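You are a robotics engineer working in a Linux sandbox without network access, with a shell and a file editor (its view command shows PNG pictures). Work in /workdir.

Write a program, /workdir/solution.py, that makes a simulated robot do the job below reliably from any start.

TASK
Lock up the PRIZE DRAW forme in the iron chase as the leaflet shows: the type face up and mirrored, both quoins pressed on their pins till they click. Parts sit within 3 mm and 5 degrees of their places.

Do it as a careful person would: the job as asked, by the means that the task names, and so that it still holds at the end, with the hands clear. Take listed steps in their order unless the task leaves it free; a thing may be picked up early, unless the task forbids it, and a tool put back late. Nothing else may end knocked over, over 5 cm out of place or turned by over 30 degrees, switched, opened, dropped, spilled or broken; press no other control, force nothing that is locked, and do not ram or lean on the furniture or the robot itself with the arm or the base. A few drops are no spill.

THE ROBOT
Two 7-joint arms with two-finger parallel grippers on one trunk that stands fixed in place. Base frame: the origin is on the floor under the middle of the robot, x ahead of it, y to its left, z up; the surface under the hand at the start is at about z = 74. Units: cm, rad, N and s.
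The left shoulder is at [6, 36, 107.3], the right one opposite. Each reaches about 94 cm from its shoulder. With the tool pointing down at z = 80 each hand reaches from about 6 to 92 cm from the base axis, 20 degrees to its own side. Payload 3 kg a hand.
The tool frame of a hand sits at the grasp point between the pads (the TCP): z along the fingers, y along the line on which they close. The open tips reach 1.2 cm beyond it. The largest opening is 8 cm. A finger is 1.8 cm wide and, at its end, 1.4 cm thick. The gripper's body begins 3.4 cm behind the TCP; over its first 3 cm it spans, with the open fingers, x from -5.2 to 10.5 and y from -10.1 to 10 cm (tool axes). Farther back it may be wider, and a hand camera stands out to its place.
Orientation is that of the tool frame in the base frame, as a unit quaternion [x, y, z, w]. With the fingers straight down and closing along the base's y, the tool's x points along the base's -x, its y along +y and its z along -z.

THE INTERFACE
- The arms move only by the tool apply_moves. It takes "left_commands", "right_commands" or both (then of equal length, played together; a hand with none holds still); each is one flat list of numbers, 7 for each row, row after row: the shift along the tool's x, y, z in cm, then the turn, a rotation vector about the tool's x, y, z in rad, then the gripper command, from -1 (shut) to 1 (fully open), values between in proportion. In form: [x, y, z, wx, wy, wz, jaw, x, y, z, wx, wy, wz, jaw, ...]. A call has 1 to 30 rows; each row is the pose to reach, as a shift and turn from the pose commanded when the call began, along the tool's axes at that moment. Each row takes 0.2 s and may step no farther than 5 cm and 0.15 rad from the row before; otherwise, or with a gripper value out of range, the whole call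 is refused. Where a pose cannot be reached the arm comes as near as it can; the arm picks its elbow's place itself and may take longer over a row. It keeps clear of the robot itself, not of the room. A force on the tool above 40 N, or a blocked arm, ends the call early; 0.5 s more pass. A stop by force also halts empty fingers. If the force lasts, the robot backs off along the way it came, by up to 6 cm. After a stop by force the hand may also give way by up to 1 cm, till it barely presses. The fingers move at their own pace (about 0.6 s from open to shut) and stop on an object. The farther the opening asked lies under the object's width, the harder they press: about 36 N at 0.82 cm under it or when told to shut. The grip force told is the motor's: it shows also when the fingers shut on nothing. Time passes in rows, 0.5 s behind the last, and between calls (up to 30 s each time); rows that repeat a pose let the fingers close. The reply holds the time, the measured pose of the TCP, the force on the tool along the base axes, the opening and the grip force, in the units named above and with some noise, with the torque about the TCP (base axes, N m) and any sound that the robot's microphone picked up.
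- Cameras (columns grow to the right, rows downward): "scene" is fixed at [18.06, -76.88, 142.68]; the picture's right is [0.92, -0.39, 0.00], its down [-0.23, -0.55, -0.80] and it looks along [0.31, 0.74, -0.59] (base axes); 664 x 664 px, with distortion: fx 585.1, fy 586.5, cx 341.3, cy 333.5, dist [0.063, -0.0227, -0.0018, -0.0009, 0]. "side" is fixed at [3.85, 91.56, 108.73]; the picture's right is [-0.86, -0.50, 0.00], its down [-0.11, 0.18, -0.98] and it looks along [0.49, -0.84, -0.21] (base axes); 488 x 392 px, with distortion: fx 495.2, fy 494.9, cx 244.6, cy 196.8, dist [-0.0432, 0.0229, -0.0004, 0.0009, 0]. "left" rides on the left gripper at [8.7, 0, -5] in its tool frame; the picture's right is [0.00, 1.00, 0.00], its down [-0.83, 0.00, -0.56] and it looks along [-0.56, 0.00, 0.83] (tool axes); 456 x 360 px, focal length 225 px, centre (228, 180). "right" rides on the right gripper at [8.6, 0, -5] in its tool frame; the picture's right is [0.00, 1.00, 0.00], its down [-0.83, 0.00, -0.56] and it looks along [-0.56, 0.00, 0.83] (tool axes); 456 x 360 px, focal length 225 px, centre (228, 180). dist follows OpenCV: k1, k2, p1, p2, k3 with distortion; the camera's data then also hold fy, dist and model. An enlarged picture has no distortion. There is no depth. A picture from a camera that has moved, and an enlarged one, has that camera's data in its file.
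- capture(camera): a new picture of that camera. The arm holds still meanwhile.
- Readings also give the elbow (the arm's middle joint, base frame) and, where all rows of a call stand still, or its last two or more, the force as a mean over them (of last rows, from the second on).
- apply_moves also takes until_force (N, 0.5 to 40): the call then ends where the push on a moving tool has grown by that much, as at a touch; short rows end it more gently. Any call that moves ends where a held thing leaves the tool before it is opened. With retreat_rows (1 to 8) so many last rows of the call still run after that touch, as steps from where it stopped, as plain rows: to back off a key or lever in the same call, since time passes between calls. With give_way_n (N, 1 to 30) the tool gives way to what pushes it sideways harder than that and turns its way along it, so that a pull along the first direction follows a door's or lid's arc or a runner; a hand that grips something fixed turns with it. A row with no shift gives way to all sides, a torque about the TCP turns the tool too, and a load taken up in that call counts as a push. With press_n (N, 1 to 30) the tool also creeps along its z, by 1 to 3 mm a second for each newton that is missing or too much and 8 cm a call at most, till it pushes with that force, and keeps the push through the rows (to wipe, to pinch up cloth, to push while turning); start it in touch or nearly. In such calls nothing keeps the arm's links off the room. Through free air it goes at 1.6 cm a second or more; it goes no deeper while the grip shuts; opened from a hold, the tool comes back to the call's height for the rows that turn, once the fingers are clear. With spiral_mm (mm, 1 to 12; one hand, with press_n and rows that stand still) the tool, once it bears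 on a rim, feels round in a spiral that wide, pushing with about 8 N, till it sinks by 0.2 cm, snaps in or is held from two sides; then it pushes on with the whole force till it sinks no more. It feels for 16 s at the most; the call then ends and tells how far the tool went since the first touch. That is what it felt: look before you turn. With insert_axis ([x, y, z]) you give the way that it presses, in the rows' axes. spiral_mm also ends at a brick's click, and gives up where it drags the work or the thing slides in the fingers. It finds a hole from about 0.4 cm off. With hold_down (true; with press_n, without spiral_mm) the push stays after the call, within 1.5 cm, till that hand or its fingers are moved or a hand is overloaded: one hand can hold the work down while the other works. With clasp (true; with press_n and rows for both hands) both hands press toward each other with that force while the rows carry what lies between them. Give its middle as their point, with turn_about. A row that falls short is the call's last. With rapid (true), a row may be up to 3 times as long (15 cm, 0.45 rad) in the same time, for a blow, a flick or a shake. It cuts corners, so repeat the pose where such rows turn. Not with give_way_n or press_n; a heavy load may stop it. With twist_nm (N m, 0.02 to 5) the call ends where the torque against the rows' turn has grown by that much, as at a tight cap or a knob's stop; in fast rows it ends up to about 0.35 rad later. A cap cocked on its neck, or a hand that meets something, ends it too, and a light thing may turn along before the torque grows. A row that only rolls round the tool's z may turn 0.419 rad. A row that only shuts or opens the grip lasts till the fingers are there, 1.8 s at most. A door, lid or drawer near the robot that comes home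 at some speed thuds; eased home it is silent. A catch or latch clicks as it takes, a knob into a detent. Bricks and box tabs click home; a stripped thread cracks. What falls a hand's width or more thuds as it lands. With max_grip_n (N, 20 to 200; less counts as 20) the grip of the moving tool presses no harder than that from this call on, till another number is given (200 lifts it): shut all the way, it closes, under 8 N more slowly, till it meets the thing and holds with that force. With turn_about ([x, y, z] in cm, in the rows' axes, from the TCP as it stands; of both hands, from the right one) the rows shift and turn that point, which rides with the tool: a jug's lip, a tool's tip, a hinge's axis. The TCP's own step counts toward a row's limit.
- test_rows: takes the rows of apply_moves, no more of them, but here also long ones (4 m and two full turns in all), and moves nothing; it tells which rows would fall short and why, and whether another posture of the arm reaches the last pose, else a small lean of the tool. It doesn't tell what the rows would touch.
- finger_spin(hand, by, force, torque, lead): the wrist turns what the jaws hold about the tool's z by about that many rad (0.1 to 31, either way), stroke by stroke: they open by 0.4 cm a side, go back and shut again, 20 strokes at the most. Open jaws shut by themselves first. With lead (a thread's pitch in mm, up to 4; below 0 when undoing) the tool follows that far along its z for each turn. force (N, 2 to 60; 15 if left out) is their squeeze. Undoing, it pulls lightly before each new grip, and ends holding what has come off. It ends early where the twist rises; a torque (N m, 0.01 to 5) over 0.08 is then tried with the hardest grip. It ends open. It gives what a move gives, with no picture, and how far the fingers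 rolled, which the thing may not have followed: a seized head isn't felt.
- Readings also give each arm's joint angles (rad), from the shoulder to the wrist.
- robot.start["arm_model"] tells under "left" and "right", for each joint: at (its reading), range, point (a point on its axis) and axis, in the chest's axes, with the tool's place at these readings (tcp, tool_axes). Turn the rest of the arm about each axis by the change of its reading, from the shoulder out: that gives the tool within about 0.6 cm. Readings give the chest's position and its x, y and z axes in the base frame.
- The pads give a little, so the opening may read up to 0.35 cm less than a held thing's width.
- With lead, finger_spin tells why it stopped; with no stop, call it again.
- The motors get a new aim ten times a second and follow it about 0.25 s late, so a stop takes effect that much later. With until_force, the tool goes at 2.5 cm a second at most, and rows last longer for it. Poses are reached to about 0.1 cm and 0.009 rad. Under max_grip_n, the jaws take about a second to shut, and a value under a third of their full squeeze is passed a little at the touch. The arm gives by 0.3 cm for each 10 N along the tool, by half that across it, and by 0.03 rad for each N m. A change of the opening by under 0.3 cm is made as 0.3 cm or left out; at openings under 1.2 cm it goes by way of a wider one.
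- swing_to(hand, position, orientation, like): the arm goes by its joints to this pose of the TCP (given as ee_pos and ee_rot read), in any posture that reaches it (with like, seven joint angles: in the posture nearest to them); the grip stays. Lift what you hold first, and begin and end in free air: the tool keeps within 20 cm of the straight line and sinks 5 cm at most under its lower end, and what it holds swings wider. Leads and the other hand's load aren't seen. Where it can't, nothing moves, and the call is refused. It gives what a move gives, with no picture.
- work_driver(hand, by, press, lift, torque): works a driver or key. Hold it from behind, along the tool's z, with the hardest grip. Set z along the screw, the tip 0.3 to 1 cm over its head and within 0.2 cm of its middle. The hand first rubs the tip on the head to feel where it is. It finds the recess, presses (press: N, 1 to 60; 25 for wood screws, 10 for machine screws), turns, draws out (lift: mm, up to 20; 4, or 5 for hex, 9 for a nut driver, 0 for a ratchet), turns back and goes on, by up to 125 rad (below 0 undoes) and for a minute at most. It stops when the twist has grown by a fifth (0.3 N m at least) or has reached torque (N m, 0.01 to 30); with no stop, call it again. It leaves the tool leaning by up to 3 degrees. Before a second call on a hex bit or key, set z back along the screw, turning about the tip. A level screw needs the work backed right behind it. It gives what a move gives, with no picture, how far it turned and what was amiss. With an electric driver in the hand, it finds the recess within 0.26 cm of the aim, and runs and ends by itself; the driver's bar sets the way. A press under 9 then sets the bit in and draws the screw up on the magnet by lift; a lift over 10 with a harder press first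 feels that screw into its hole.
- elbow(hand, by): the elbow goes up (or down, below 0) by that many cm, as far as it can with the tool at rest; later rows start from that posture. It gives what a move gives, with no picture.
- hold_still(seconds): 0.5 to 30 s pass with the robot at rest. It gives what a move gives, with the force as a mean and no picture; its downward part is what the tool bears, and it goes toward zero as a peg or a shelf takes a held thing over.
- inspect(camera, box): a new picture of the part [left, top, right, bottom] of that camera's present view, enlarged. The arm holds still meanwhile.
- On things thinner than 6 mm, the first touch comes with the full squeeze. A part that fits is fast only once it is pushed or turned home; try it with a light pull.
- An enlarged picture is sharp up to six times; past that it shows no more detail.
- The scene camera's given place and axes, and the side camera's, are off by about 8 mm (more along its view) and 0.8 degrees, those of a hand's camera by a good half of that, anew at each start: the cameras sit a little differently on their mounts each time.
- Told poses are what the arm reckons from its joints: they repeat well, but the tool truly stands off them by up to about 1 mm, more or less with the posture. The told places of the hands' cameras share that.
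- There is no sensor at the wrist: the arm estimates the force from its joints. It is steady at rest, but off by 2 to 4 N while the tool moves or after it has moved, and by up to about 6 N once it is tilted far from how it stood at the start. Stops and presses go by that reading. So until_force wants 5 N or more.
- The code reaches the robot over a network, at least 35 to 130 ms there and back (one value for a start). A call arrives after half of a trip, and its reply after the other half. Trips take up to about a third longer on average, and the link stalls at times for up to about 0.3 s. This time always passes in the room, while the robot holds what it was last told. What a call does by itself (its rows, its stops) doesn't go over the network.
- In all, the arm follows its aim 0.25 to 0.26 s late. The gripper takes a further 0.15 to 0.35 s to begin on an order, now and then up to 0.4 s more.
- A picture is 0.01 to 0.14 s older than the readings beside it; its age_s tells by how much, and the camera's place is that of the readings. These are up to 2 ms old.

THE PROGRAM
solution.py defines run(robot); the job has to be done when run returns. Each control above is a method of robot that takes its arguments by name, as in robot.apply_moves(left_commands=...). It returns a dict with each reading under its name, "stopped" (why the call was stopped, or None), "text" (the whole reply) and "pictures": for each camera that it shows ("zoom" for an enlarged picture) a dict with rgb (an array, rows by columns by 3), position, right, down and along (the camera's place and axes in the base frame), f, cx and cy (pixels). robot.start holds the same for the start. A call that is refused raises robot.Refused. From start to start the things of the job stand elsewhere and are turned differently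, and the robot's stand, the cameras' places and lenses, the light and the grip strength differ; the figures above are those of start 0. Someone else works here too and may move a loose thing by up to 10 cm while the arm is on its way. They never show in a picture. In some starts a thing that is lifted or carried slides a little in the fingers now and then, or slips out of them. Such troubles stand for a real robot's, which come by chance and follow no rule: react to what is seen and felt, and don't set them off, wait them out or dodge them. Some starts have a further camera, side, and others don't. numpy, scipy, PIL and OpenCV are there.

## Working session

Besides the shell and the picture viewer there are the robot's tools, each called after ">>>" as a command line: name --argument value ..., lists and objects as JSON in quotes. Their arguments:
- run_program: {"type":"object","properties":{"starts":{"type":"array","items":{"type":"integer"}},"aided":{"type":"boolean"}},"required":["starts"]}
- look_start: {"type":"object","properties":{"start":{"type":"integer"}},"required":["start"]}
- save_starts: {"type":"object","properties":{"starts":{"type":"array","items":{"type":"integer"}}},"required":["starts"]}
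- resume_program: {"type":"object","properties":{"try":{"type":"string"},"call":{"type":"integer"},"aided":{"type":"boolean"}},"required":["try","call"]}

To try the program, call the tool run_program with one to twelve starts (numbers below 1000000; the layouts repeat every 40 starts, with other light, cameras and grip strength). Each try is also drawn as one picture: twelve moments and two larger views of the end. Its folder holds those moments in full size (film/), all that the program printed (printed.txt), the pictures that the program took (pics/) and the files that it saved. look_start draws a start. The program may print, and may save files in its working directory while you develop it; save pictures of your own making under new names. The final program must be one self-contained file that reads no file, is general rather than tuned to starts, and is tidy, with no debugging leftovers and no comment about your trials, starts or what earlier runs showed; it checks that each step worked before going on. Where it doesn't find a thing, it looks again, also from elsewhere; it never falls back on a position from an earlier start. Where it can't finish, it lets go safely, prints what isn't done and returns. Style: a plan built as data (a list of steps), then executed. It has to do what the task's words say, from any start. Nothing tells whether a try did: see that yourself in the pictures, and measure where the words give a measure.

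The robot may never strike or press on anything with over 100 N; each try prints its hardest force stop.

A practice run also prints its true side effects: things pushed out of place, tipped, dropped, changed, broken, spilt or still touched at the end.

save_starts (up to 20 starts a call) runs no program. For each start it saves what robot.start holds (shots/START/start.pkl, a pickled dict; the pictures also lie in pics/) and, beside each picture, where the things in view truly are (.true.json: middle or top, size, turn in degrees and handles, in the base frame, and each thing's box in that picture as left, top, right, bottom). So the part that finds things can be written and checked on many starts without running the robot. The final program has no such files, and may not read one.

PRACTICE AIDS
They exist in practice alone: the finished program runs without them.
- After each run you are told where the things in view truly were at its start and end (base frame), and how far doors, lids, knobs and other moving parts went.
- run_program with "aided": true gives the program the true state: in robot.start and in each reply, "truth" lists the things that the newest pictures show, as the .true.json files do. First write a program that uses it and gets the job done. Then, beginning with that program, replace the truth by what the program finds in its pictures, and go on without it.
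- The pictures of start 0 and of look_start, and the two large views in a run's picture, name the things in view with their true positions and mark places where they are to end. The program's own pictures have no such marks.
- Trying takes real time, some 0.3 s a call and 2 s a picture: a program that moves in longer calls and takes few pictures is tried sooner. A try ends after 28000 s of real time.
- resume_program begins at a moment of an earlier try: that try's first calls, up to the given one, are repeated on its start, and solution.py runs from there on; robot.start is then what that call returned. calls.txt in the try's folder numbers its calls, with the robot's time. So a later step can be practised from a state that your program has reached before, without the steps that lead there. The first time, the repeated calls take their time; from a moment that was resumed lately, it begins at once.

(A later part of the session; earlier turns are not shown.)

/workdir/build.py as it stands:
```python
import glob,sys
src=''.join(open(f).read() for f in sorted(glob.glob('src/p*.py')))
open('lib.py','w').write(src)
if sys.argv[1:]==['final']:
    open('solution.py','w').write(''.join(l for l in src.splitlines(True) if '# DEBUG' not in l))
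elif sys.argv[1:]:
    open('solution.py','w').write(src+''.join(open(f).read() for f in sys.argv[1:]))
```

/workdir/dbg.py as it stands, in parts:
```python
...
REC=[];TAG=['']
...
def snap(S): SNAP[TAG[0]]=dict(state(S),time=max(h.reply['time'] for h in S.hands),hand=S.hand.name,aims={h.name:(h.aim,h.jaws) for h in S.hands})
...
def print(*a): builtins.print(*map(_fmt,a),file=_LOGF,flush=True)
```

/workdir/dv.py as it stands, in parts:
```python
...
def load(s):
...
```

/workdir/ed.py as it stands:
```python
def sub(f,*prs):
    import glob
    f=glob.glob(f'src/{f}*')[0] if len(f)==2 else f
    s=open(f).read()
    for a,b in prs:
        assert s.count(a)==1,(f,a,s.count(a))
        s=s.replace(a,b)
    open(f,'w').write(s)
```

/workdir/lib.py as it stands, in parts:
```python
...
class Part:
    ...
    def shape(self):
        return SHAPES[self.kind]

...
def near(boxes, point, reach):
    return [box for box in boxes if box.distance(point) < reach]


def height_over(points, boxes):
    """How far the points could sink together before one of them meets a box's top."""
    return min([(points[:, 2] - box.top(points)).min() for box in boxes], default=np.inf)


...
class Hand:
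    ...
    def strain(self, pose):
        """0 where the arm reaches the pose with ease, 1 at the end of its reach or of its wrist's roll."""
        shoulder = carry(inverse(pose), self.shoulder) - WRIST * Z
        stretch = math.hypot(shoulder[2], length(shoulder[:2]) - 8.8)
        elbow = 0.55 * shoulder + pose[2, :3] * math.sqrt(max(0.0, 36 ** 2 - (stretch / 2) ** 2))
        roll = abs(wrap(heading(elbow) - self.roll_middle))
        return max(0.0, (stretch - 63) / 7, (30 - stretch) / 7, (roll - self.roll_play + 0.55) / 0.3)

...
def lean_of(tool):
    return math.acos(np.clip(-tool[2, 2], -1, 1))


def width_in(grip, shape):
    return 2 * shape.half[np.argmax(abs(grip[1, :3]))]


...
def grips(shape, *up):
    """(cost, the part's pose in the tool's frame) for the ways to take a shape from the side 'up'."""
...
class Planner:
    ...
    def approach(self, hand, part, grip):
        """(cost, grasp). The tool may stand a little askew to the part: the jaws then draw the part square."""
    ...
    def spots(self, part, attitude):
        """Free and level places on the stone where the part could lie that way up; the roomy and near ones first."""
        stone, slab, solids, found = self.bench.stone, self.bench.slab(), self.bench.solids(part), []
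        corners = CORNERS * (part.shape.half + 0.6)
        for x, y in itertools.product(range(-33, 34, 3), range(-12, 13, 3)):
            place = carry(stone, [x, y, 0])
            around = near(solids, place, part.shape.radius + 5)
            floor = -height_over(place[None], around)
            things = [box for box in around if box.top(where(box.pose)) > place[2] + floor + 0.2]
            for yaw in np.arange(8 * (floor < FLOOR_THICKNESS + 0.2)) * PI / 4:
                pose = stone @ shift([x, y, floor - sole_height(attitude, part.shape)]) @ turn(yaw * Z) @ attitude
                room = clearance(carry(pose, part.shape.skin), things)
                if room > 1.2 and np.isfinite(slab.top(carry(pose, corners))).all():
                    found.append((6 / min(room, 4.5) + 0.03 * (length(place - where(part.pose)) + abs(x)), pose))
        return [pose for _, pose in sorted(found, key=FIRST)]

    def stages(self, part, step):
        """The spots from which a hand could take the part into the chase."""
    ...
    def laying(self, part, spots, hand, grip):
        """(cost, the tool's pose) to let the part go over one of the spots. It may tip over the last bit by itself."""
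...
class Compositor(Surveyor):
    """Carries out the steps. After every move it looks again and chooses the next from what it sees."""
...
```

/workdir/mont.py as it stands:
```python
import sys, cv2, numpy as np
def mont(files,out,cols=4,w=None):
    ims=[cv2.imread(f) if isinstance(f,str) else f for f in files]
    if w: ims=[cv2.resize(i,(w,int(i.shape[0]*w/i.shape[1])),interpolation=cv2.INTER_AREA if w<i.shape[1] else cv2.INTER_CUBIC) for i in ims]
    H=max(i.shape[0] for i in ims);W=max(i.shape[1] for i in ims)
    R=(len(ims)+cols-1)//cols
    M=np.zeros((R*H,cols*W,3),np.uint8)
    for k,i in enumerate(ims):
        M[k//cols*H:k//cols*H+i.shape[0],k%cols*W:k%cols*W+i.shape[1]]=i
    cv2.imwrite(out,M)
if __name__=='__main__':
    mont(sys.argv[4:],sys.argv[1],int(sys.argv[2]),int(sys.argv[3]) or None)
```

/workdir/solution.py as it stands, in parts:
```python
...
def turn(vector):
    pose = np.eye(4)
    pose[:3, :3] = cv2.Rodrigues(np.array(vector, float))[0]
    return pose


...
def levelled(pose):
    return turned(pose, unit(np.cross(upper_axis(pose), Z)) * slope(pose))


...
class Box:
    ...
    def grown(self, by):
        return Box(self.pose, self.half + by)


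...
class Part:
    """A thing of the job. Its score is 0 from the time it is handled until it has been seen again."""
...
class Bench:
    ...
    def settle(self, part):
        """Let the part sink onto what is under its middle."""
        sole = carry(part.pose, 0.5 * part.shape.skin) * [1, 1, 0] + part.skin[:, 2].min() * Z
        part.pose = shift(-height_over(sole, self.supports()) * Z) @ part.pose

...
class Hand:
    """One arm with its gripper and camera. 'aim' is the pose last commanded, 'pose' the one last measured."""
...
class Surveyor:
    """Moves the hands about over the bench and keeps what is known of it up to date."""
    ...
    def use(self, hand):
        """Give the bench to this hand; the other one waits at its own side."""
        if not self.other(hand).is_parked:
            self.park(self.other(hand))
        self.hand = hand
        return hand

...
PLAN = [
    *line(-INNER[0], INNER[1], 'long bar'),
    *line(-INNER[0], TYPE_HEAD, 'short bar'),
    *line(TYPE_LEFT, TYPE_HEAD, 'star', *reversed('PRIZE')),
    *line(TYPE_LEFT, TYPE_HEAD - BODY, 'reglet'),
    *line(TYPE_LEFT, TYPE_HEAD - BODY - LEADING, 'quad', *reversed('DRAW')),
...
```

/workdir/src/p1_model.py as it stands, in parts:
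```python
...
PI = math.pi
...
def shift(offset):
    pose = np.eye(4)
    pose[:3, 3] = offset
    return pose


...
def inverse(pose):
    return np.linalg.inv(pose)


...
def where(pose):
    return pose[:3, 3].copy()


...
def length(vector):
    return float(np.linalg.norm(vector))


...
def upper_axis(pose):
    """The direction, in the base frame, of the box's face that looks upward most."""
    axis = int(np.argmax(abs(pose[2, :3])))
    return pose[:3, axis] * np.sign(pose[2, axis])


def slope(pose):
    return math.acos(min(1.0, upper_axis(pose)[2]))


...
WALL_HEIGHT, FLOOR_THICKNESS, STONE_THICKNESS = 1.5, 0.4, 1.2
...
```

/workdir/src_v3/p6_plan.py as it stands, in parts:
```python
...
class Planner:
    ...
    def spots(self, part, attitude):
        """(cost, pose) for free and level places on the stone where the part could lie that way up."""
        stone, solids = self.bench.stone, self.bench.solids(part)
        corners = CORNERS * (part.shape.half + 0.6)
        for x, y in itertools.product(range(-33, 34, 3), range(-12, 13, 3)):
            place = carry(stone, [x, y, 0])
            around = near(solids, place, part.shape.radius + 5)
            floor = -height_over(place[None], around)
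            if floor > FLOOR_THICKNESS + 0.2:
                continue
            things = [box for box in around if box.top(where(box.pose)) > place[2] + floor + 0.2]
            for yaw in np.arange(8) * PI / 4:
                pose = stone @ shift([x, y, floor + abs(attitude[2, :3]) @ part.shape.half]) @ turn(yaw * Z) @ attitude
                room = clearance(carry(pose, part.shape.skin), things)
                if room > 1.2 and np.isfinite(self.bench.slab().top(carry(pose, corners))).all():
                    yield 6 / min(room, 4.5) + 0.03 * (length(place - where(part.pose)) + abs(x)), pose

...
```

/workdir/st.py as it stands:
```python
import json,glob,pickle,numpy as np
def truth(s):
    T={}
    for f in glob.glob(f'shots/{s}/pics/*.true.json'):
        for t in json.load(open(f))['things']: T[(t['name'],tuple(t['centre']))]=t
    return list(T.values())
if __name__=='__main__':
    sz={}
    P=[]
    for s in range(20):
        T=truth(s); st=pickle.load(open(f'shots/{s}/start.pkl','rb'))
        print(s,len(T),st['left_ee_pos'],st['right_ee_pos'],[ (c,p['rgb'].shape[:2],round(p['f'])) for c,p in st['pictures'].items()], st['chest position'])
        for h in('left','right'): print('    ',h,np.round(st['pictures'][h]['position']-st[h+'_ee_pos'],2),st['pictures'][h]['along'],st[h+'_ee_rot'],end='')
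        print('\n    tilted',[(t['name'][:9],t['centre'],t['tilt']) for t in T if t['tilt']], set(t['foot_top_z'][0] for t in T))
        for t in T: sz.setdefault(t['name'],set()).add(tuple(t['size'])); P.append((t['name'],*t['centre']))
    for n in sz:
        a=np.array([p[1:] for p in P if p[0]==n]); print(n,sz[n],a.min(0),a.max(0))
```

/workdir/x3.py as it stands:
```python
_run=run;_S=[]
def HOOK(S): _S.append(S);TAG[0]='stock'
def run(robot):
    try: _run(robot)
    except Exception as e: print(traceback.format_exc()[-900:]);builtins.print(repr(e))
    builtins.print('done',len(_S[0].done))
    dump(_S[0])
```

>>> run_program --starts '[0,2,4,13,15]'

```text
start 0: the program ran to its end; ended at 99 s after 61 calls; force stops 0; side effects: none; picture: runs/014_start0/film.png
truly, at the start (base frame, cm): letter p block middle [63.1, 31.5, 76.4], turned -90.0 degrees; letter r block middle [35.0, 14.1, 76.2], turned -107.0 degrees; letter i block middle [55.0, 23.2, 76.4], turned -43.0 degrees; letter z block middle [41.0, 21.6, 76.4], turned -55.0 degrees; letter e block middle [38.4, 30.3, 76.4], turned 167.0 degrees; star ornament middle [48.0, 38.0, 76.4], turned -33.0 degrees; letter d block middle [56.5, 42.6, 76.4], turned -38.0 degrees; letter r block middle [65.2, 36.4, 76.4], turned 89.0 degrees; letter a block middle [63.7, 23.6, 76.4], turned 76.0 degrees; letter w block middle [55.3, 31.5, 76.4], turned -90.0 degrees; metal quad middle [64.2, 0.9, 76.0], turned -3.0 degrees; long furniture bar middle [53.2, -15.5, 76.0], turned 0.0 degrees; long furniture bar middle [49.5, -21.3, 76.0], turned -178.0 degrees; thin reglet middle [67.6, -34.4, 75.9], turned -163.0 degrees; short furniture bar middle [56.3, -32.6, 76.0], turned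 -2.0 degrees; short furniture bar middle [38.2, -28.9, 76.0], turned 118.0 degrees
truly, at the end (base frame, cm): letter p block middle [63.1, 31.5, 76.4], turned -90.0 degrees; letter r block middle [35.0, 14.1, 76.2], turned -107.0 degrees; letter i block middle [55.0, 23.2, 76.4], turned -43.0 degrees; letter z block middle [41.0, 21.6, 76.4], turned -55.0 degrees; letter e block middle [38.4, 30.3, 76.4], turned 167.0 degrees; star ornament middle [48.0, 38.0, 76.4], turned -33.0 degrees; letter d block middle [56.5, 42.6, 76.4], turned -38.0 degrees; letter r block middle [65.2, 36.4, 76.4], turned 89.0 degrees; letter a block middle [63.7, 23.6, 76.4], turned 76.0 degrees; letter w block middle [55.3, 31.5, 76.4], turned -90.0 degrees; metal quad middle [64.2, 0.9, 76.0], turned -3.0 degrees; long furniture bar middle [53.2, -15.5, 76.0], turned 0.0 degrees; long furniture bar middle [49.5, -21.3, 76.0], turned -178.0 degrees; thin reglet middle [67.6, -34.4, 75.9], turned -163.0 degrees; short furniture bar middle [56.3, -32.6, 76.0], turned -2.0 degrees; short furniture bar middle [38.2, -28.9, 76.0], turned 118.0 degrees
NameError("name 'begin' is not defined")
done 0

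start 2: the program ran to its end; ended at 120 s after 71 calls; force stops 0; side effects: none; picture: runs/014_start2/film.png
truly, at the start (base frame, cm): letter p block middle [63.1, 33.9, 76.4], turned 68.0 degrees; letter r block middle [37.4, 42.5, 76.4], turned -130.0 degrees; letter i block middle [35.9, 5.5, 76.4], turned -3.0 degrees; letter z block middle [54.4, 41.3, 76.4], turned 6.0 degrees; letter e block middle [38.2, 32.8, 76.4], turned 116.0 degrees; star ornament middle [55.3, 24.5, 76.4], turned -90.0 degrees; letter d block middle [46.5, 35.1, 76.4], turned 38.0 degrees; letter r block middle [67.9, 41.7, 75.8], turned 0.0 degrees; letter a block middle [60.7, 40.3, 76.4], turned -101.0 degrees; letter w block middle [55.3, 31.5, 76.4], turned -90.0 degrees; metal quad middle [63.1, 24.5, 76.0], turned -90.0 degrees; long furniture bar middle [53.2, -15.5, 76.0], turned 0.0 degrees; long furniture bar middle [53.2, -20.3, 76.0], turned 0.0 degrees; thin reglet middle [55.7, -24.9, 76.0], turned 0.0 degrees; short furniture bar middle [58.7, -33.0, 76.0], turned 2.0 degrees; short furniture bar middle [47.9, -34.8, 76.0], turned 43.0 degrees
truly, at the end (base frame, cm): letter p block middle [63.1, 33.9, 76.4], turned 68.0 degrees; letter r block middle [37.4, 42.5, 76.4], turned -130.0 degrees; letter i block middle [35.9, 5.5, 76.4], turned -3.0 degrees; letter z block middle [54.4, 41.3, 76.4], turned 6.0 degrees; letter e block middle [38.2, 32.8, 76.4], turned 116.0 degrees; star ornament middle [55.3, 24.5, 76.4], turned -90.0 degrees; letter d block middle [46.5, 35.1, 76.4], turned 38.0 degrees; letter r block middle [67.9, 41.7, 75.8], turned 0.0 degrees; letter a block middle [60.7, 40.3, 76.4], turned -101.0 degrees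; letter w block middle [55.3, 31.5, 76.4], turned -90.0 degrees; metal quad middle [63.1, 24.5, 76.0], turned -90.0 degrees; long furniture bar middle [53.2, -15.5, 76.0], turned 0.0 degrees; long furniture bar middle [53.2, -20.3, 76.0], turned 0.0 degrees; thin reglet middle [55.7, -24.9, 76.0], turned 0.0 degrees; short furniture bar middle [58.7, -33.0, 76.0], turned 2.0 degrees; short furniture bar middle [47.9, -34.8, 76.0], turned 43.0 degrees
NameError("name 'begin' is not defined")
done 0

start 4: the program ran to its end; ended at 100 s after 61 calls; force stops 0; side effects: none; picture: runs/014_start4/film.png
truly, at the start (base frame, cm): letter p block middle [57.2, 30.9, 76.4], turned 24.0 degrees; letter r block middle [44.6, 22.0, 76.4], turned -109.0 degrees; letter i block middle [46.4, 30.6, 76.4], turned 61.0 degrees; letter z block middle [39.3, 39.7, 76.4], turned -59.0 degrees; letter e block middle [40.3, 28.8, 76.4], turned 12.0 degrees; star ornament middle [65.9, 32.3, 76.4], turned -74.0 degrees; letter d block middle [55.4, 39.6, 76.4], turned 153.0 degrees; letter r block middle [64.6, 39.8, 76.4], turned 103.0 degrees; letter a block middle [47.1, 41.9, 76.4], turned 52.0 degrees; letter w block middle [65.3, 21.8, 76.4], turned -180.0 degrees; metal quad middle [63.8, 13.4, 76.0], turned -133.0 degrees; long furniture bar middle [51.6, -13.6, 76.0], turned 0.0 degrees; long furniture bar middle [53.2, -20.3, 76.0], turned 0.0 degrees; thin reglet middle [55.7, -24.9, 76.0], turned 0.0 degrees; short furniture bar middle [59.2, -30.0, 76.0], turned -90.0 degrees; short furniture bar middle [43.6, -34.2, 76.0], turned 86.0 degrees
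truly, at the end (base frame, cm): letter p block middle [57.2, 30.9, 76.4], turned 24.0 degrees; letter r block middle [44.6, 22.0, 76.4], turned -109.0 degrees; letter i block middle [46.4, 30.6, 76.4], turned 61.0 degrees; letter z block middle [39.3, 39.7, 76.4], turned -59.0 degrees; letter e block middle [40.3, 28.8, 76.4], turned 12.0 degrees; star ornament middle [65.9, 32.3, 76.4], turned -74.0 degrees; letter d block middle [55.4, 39.6, 76.4], turned 153.0 degrees; letter r block middle [64.6, 39.8, 76.4], turned 103.0 degrees; letter a block middle [47.1, 41.9, 76.4], turned 52.0 degrees; letter w block middle [65.3, 21.8, 76.4], turned -180.0 degrees; metal quad middle [63.8, 13.4, 76.0], turned -133.0 degrees; long furniture bar middle [51.6, -13.6, 76.0], turned 0.0 degrees; long furniture bar middle [53.2, -20.3, 76.0], turned 0.0 degrees; thin reglet middle [55.7, -24.9, 76.0], turned 0.0 degrees; short furniture bar middle [59.2, -30.0, 76.0], turned -90.0 degrees; short furniture bar middle [43.6, -34.2, 76.0], turned 86.0 degrees
NameError("name 'begin' is not defined")
done 0

start 13: the program ran to its end; ended at 159 s after 82 calls; force stops 0; side effects: none; picture: runs/014_start13/film.png
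truly, at the start (base frame, cm): letter p block middle [63.4, 21.4, 76.4], turned 87.0 degrees; letter r block middle [77.2, 29.1, 76.4], turned 88.0 degrees; letter i block middle [63.1, 38.9, 76.4], turned -163.0 degrees; letter z block middle [68.5, 43.8, 76.1], turned 154.0 degrees; letter e block middle [56.4, 32.1, 76.4], turned 77.0 degrees; star ornament middle [70.3, 24.5, 76.4], turned -90.0 degrees; letter d block middle [64.0, 27.6, 76.4], turned -5.0 degrees; letter r block middle [79.3, 40.8, 76.4], turned -67.0 degrees; letter a block middle [49.9, 37.1, 76.1], turned 91.0 degrees; letter w block middle [70.3, 31.5, 76.4], turned -90.0 degrees; metal quad middle [56.4, 25.1, 76.0], turned -29.0 degrees; long furniture bar middle [68.2, -15.5, 76.0], turned 0.0 degrees; long furniture bar middle [68.2, -20.3, 76.0], turned 0.0 degrees; thin reglet middle [72.1, -27.2, 76.0], turned -164.0 degrees; short furniture bar middle [76.8, -36.3, 75.5], turned 77.0 degrees; short furniture bar middle [56.0, -35.4, 75.9], turned 52.0 degrees
truly, at the end (base frame, cm): letter p block middle [63.4, 21.4, 76.4], turned 87.0 degrees; letter r block middle [77.2, 29.1, 76.4], turned 88.0 degrees; letter i block middle [63.1, 38.9, 76.4], turned -163.0 degrees; letter z block middle [68.5, 43.8, 76.1], turned 154.0 degrees; letter e block middle [56.4, 32.1, 76.4], turned 77.0 degrees; star ornament middle [70.3, 24.5, 76.4], turned -90.0 degrees; letter d block middle [64.0, 27.6, 76.4], turned -5.0 degrees; letter r block middle [79.3, 40.8, 76.4], turned -67.0 degrees; letter a block middle [49.9, 37.1, 76.1], turned 91.0 degrees; letter w block middle [70.3, 31.5, 76.4], turned -90.0 degrees; metal quad middle [56.4, 25.1, 76.0], turned -29.0 degrees; long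 furniture bar middle [68.2, -15.5, 76.0], turned 0.0 degrees; long furniture bar middle [68.2, -20.3, 76.0], turned 0.0 degrees; thin reglet middle [72.1, -27.2, 76.0], turned -164.0 degrees; short furniture bar middle [76.8, -36.3, 75.5], turned 77.0 degrees; short furniture bar middle [56.0, -35.4, 75.9], turned 52.0 degrees
NameError("name 'begin' is not defined")
done 0

start 15: the program ran to its end; ended at 101 s after 62 calls; force stops 0; side effects: none; picture: runs/014_start15/film.png
truly, at the start (base frame, cm): letter p block middle [81.4, 35.4, 76.4], turned 169.0 degrees; letter r block middle [59.7, 29.5, 76.4], turned -90.0 degrees; letter i block middle [57.1, 21.2, 76.4], turned 8.0 degrees; letter z block middle [68.3, 29.5, 76.4], turned -34.0 degrees; letter e block middle [61.7, 34.5, 76.4], turned 104.0 degrees; star ornament middle [75.3, 29.5, 76.4], turned -90.0 degrees; letter d block middle [70.7, 37.8, 76.4], turned 67.0 degrees; letter r block middle [83.1, 43.5, 76.4], turned -90.0 degrees; letter a block middle [59.7, 43.5, 76.4], turned -90.0 degrees; letter w block middle [68.0, 45.6, 76.4], turned -23.0 degrees; metal quad middle [82.3, 22.8, 76.0], turned -178.0 degrees; long furniture bar middle [73.2, -10.5, 76.0], turned 0.0 degrees; long furniture bar middle [77.9, -31.8, 74.8], turned 0.0 degrees; thin reglet middle [75.7, -19.9, 76.0], turned 0.0 degrees; short furniture bar middle [68.1, -25.3, 76.0], turned 76.0 degrees; short furniture bar middle [57.3, -20.3, 76.0], turned 163.0 degrees
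truly, at the end (base frame, cm): letter p block middle [81.4, 35.4, 76.4], turned 169.0 degrees; letter r block middle [59.7, 29.5, 76.4], turned -90.0 degrees; letter i block middle [57.1, 21.2, 76.4], turned 8.0 degrees; letter z block middle [68.3, 29.5, 76.4], turned -34.0 degrees; letter e block middle [61.7, 34.5, 76.4], turned 104.0 degrees; star ornament middle [75.3, 29.5, 76.4], turned -90.0 degrees; letter d block middle [70.7, 37.8, 76.4], turned 67.0 degrees; letter r block middle [83.1, 43.5, 76.4], turned -90.0 degrees; letter a block middle [59.7, 43.5, 76.4], turned -90.0 degrees; letter w block middle [68.0, 45.6, 76.4], turned -23.0 degrees; metal quad middle [82.3, 22.8, 76.0], turned -178.0 degrees; long furniture bar middle [73.2, -10.5, 76.0], turned 0.0 degrees; long furniture bar middle [77.9, -31.8, 74.8], turned 0.0 degrees; thin reglet middle [75.7, -19.9, 76.0], turned 0.0 degrees; short furniture bar middle [68.1, -25.3, 76.0], turned 76.0 degrees; short furniture bar middle [57.3, -20.3, 76.0], turned 163.0 degrees
NameError("name 'begin' is not defined")
done 0
```

```bash
cd /workdir && grep -c "def begin" dbg.py; grep -c "_LOGF" dbg.py; cat >> dbg.py <<'E'
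def begin(S,st):
    i=str(PLAN.index(st))
    if TAG[0]!=i: TAG[0]=i;snap(S);print(i,st.kind,'t',S.hand.reply['time'],'pic',len(REC))
E
python - <<'E'
from ed import sub
sub('p6',("grown([-1.0, -1.0, 0])","grown([-0.6, -0.6, 0])"),("(0.5, 1, 1.7, 2.6)","(0.3, 0.6, 1, 1.7, 2.6)"))
E
cat > smoke.py <<'E'
"run solution.py's logic against a stand-in robot with stubbed vision"
import sys,os,pickle,numpy as np,importlib.util,time
from fake import Fake as F0
spec=importlib.util.spec_from_file_location('sol','solution.py');M=importlib.util.module_from_spec(spec);sys.modules['sol']=M;spec.loader.exec_module(M)
class Fake(F0):
    hold={'left':0,'right':0}
    def apply_moves(s,**k):
        r=super().apply_moves(**k)
        for h in s.T: r.update({h+'_joint angles':s.start[h+'_joint angles'],h+'_elbow':s.start[h+'_elbow'],h+'_ft_force':[0,0,0],h+'_gripper_force':0,h+'_width':max(s.w[h],s.hold[h])})
        r['text']='click';return r
    def elbow(s,**k): return s.apply_moves()
    swing_to=hold_still=elbow
R=Fake(5);B0=pickle.load(open('v/B5.pkl','rb'))
def stock(S):
    B=S.bench;B.chase,B.stone,B.leaflet=B0.chase,B0.stone,B0.leaflet;B.stone[2,3]=B.chase[2,3]-.4
    B.loose=[M.Part(p.kind,p.pose,p.score) for p in B0.loose];S.use(S.hands[0])
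    for p in B.loose:
        a={'reglet':M.X,'short bar':M.Y,'E':M.Y,'star':2*M.Y,'long quoin':M.X}.get(p.kind)
        if a is not None and 'flip' in sys.argv: p.pose=M.levelled(p.pose)@M.turn(a*np.pi/2);B.settle(p)
M.Surveyor.take_stock=stock
_fit=M.fit
def fit(shape,pose,*a,**k): _fit(shape,pose,*a,**k);return .9,pose
M.fit=fit
_so=M.Hand.shuts_on
def so(h,w): R.hold[h.name]=w;return _so(h,w)
M.Hand.shuts_on=so
M.dump=lambda S:0
M.run(R)
E
python build.py dbg.py x3.py; python -m pyflakes solution.py; time python smoke.py flip; grep -v "^   [chirwsl]" log.txt | tr '\n' '|' | tr -s ' ' | cut -c1-3000; grep lay log.txt
```

```text
0
2
done 16
0 long bar t 0 pic 0| grasp right [-7.16 0 0.79] lean 0 open 3.39| push [0 1 0] right 0 [-0.09 3.13 1.6] -0| audit 3.9e-09|1 short bar t 41.4 pic 6| grasp right [-1.05 4.57 0] lean 0 open 3.27| push [-1 0 0] left 0 [-6.34 1 1.6] -1.6|2 star t 90.4 pic 11| grasp left [-1.5 0 -1.07] lean 0.38 open 6.78| grasp left [-1.91 0 0.45] lean 0.38 open 6.78| grasp left [0 0 1.41] lean 0 open 6.78|3 E t 159.0 pic 20| grasp left [-1.39 0 0.68] lean 0.6 open 6.78| grasp left [0 0 1.41] lean 0 open 6.78|4 Z t 201.2 pic 26| grasp left [0 0 1.16] lean 0.42 open 4.6| push [-1 0 0] left 0 [3.06 4.17 2.25] 1.6|5 I t 238.8 pic 30| grasp left [0 0 1.16] lean 0 open 3.5| push [-1 0 0] left 0 [5.06 4.17 2.25] 1.6|6 R t 273.4 pic 34| grasp left [0 0 1.41] lean 0 open 6.78|7 P t 291.6 pic 37| grasp left [0 0 1.41] lean 0 open 6.78|8 reglet t 309.0 pic 40| grasp right [-3.56 0.89 0] lean 0 open 3.27| push [0 1 0] left 0 [-1.02 -3.22 1.6] -3.1|9 quad t 358.0 pic 45| grasp left [0 0 0.79] lean 0 open 3.99| push [-1 0 0] left 0 [-4.05 -2.18 1.6] 1.6|10 W t 385.4 pic 49| grasp left [0 0 1.41] lean 0 open 6.7|11 A t 411.6 pic 52| grasp right [0 0 1.16] lean 0.31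 open 5.4| push [-1 0 0] right 0 [4.45 -2.18 2.25] -1.6|12 R t 447.6 pic 56| grasp left [0 0 1.16] lean 0.35 open 5| push [-1 0 0] left 0 [7.95 -2.18 2.25] -1.6|13 D t 480.2 pic 60| grasp left [0 0 1.16] lean 0 open 5.2| push [-1 0 0] left 0 [10.82 -2.18 2.25] -3.1|14 short bar t 510.0 pic 64| grasp right [-1.05 -4.57 0] lean 0 open 3.27| push [0 1 0] left 0 [8.93 -7.36 1.6] -1.6|15 long bar t 557.8 pic 69| grasp left [9.55 0 1.29] lean 0 open 3.39| audit 2.7e-08|16 long quoin t 584.8 pic 74| grasp left [0 0.9 0] lean 0 open 6.49| grasp left [0 0.9 0] lean 0 open 7.09| grasp left [0 0.9 0] lean 0 open 7.09| grasp left [0 0.9 0] lean 0 open 7.09| audit 3.48e-08| grasp left [0 0.9 0] lean 0 open 7.09| grasp left [0 0.9 0] lean 0 open 7.09| grasp left [0 0.9 0] lean 0 open 7.09| audit 2.7e-08| grasp left [0 0.9 0] lean 0 open 7.09| grasp left [0 0.9 0] lean 0 open 7.09| grasp left [0 0.9 0] lean 0 open 7.09| audit 3.48e-08| grasp left [0 0.9 0] lean 0 open 7.09| grasp left [0 0.9 0] lean 0 open 7.09| grasp left [0 0.9 0] lean 0 open 7.09|Giving up: the long quoin does not go into its place.|Not in place: long quoin, short quoin.|
   lay left [62.17 24.86 77.77] 0.55 0.641
   lay left [56.22 3.85 77.64] 0.35 0.841
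   lay left [53.22 3.84 77.26] 0.2 0.771
   lay left [68.22 3.88 76.36] 3.09e-06 3.09e-06
   lay left [68.22 3.88 76.36] 3.09e-06 3.09e-06
   lay left [68.22 3.88 76.36] 3.09e-06 3.09e-06
   lay left [68.22 3.88 76.36] 3.09e-06 3.09e-06
   lay left [68.22 3.88 76.36] 3.09e-06 3.09e-06
   lay left [68.22 3.88 76.36] 3.09e-06 3.09e-06
   lay left [68.22 3.88 76.36] 3.09e-06 3.09e-06
   lay left [68.22 3.88 76.36] 3.09e-06 3.09e-06
   lay left [68.22 3.88 76.36] 3.09e-06 3.09e-06
   lay left [68.22 3.88 76.36] 3.09e-06 3.09e-06
   lay left [68.22 3.88 76.36] 3.09e-06 3.09e-06
   lay left [68.22 3.88 76.36] 3.09e-06 3.09e-06
   lay left [68.22 3.88 76.36] 3.09e-06 3.09e-06
python3.13: No module named pyflakes

real	3m3.046s
user	3m2.780s
sys	0m0.156s
```

```bash
cd /workdir && python - <<'E'
from ed import sub
sub('p6',("found.append((6 / min(room, 4.5) + 0.03","found.append((12 / min(room, 9) + 0.03"),
("around = near(solids, place, part.shape.radius + 5)\n            floor = -height_over(place[None], around)\n",
 "around = near(solids, place, part.shape.radius + 9)\n            floor = -height_over(place[None], around)\n            if floor > FLOOR_THICKNESS + 0.2 or length((place - where(part.pose))[:2]) < 2:\n                continue\n"),
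("np.arange(8 * (floor < FLOOR_THICKNESS + 0.2))","np.arange(8)"))
E
python build.py dbg.py x3.py; time python smoke.py flip; sed -n '/^16/,$p' log.txt | grep -v "^   [chirws]" | tr '\n' '|' | tr -s ' ' | cut -c1-1200
```

```text
done 18
16 long quoin t 581.2 pic 74| grasp left [0 0.9 0] lean 0 open 6.49| lay left [62.17 27.86 76.36] 3.09e-06 3.09e-06| grasp left [0 0.9 0] lean 0 open 7.09| lay left [59.17 27.86 76.36] 3.09e-06 3.09e-06| grasp left [0 0.9 0] lean 0 open 7.09| lay left [56.17 27.85 76.36] 3.09e-06 3.09e-06| grasp right [0 0.88 0.32] lean 0.2 open 7.09| lay right [59.17 27.86 76.81] 0.55 0.821| audit 6.08e-09| grasp left [0 0 1.53] lean 0 open 3.5| landing [0 0 0.35]| lag [0 0]| touch [0 -7.45 2.27] click| press [0 -7.45 0.77] click [stopped text time left_ee_pos left_ee_rot left_width right_ee_pos right_ee_rot right_width left_joint angles left_elbow left_ft_force left_gripper_force right_joint angles right_elbow right_ft_force right_gripper_force]| lag [0 0]| audit 1.33e-05|17 short quoin t 704.4 pic 94| grasp right [0 0 1.53] lean 0 open 3.5| landing [0 0 0.35]| lag [0 -0]| touch [11.08 0.95 2.27] click| press [11.08 0.95 0.77] click [stopped text time left_ee_pos left_ee_rot left_width right_ee_pos right_ee_rot right_width left_joint angles left_elbow left_ft_force left_gripper_force right_joint angles right_elbow right_ft_force right_gripper_force]| lag [0 -0]| audit 6.02e-05|The forme is locked
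real	2m17.677s
user	2m17.183s
sys	0m0.164s
```

```bash
cd /workdir && cat > t_flip.py <<'E'
from dv import *
from fake import Fake
B0=pickle.load(open('v/B5.pkl','rb'));S=Compositor(Fake(5));B=S.bench;P=S.planner
B.chase,B.stone,B.leaflet=B0.chase,B0.stone,B0.leaflet;B.stone[2,3]=B.chase[2,3]-.4
for k,ax in((16,X),(17,Y),(5,Y)):
  st=PLAN[k];B.forme=[Part(q.kind,B.chase@shift(q.place)) for q in PLAN[:k]]
  for yaw in (0,1.57,3.14,4.7):
    p=Part(st.kind,shift([59,27,77])@turn(yaw*Z)@turn(ax*PI/2));B.settle(p);B.loose=[p]
    sp=P.stages(p,st);out=Counter()
    for c,g in grips(p.shape,*np.rint(upper_axis(p.pose)@p.pose[:3,:3])):
        h=S.hands[1];t=p.pose@inverse(g)
        if width_in(g,p.shape)>3 and h.strain(t)<1:
            a=P.approach(h,p,g);l=a and P.laying(p,sp,h,g)
            if l: out[round(lean_of(t),2),round(slope(l[1]@g),2)]+=1
    print(st.kind,yaw,len(sp),dict(out))
E
python t_flip.py
```

```text
long quoin 0 120 {}
long quoin 1.57 120 {(0.2, 0.55): 14, (0.38, 0.35): 13, (0.38, 0.55): 1, (0.38, 0.45): 1}
long quoin 3.14 120 {(0.2, 0.55): 14, (0.38, 0.35): 13, (0.38, 0.55): 1, (0.38, 0.45): 1}
long quoin 4.7 120 {(0.2, 0.55): 14, (0.38, 0.35): 13, (0.38, 0.55): 1, (0.38, 0.45): 1}
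short quoin 0 120 {(0.2, 0.55): 14, (0.38, 0.35): 13, (0.38, 0.55): 1, (0.38, 0.45): 1}
short quoin 1.57 120 {(0.2, 0.55): 14, (0.38, 0.35): 13, (0.38, 0.55): 1, (0.38, 0.45): 1}
short quoin 3.14 120 {(0.2, 0.55): 14, (0.38, 0.35): 13, (0.38, 0.55): 1, (0.38, 0.45): 1}
short quoin 4.7 120 {}
I 0 120 {(0.2, 0.55): 14, (0.38, 0.35): 13, (0.38, 0.55): 1, (0.38, 0.45): 1}
I 1.57 120 {(0.2, 0.55): 14, (0.38, 0.35): 13, (0.38, 0.55): 1, (0.38, 0.45): 1}
I 3.14 120 {(0.2, 0.55): 14, (0.38, 0.35): 13, (0.38, 0.55): 1, (0.38, 0.45): 1}
I 4.7 120 {}
```

```bash
cd /workdir && ls && wc -l src/* solution.py && ls runs | tail -5
```

```text
base.py
bench.pkl
build.py
cal.pkl
cal0.npy
collect1.py
dbg.py
dv.py
ed.py
fake.py
fitchase.py
glyphs.py
lg.py
lib.py
log.txt
mont.py
o.png
p.out
pics
rl.py
runs
shots
show.py
smoke.py
solution.py
src
src_v3
st.py
start0
t1.py
t_ba.py
t_bench.py
t_cal.py
t_det.py
t_det2.py
t_flip.py
t_mark.py
t_pin.py
t_plan.py
t_q.py
t_rec.py
t_size.py
t_sw.py
t_z.py
v
x1.py
x2.py
x3.py
   350 src/p1_model.py
   297 src/p2_vision.py
   244 src/p3_bench.py
   166 src/p4_hand.py
   158 src/p5_look.py
   368 src/p6_plan.py
   359 src/p7_work.py
  1989 solution.py
  3931 total
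014_start0
014_start13
014_start15
014_start2
014_start4
```

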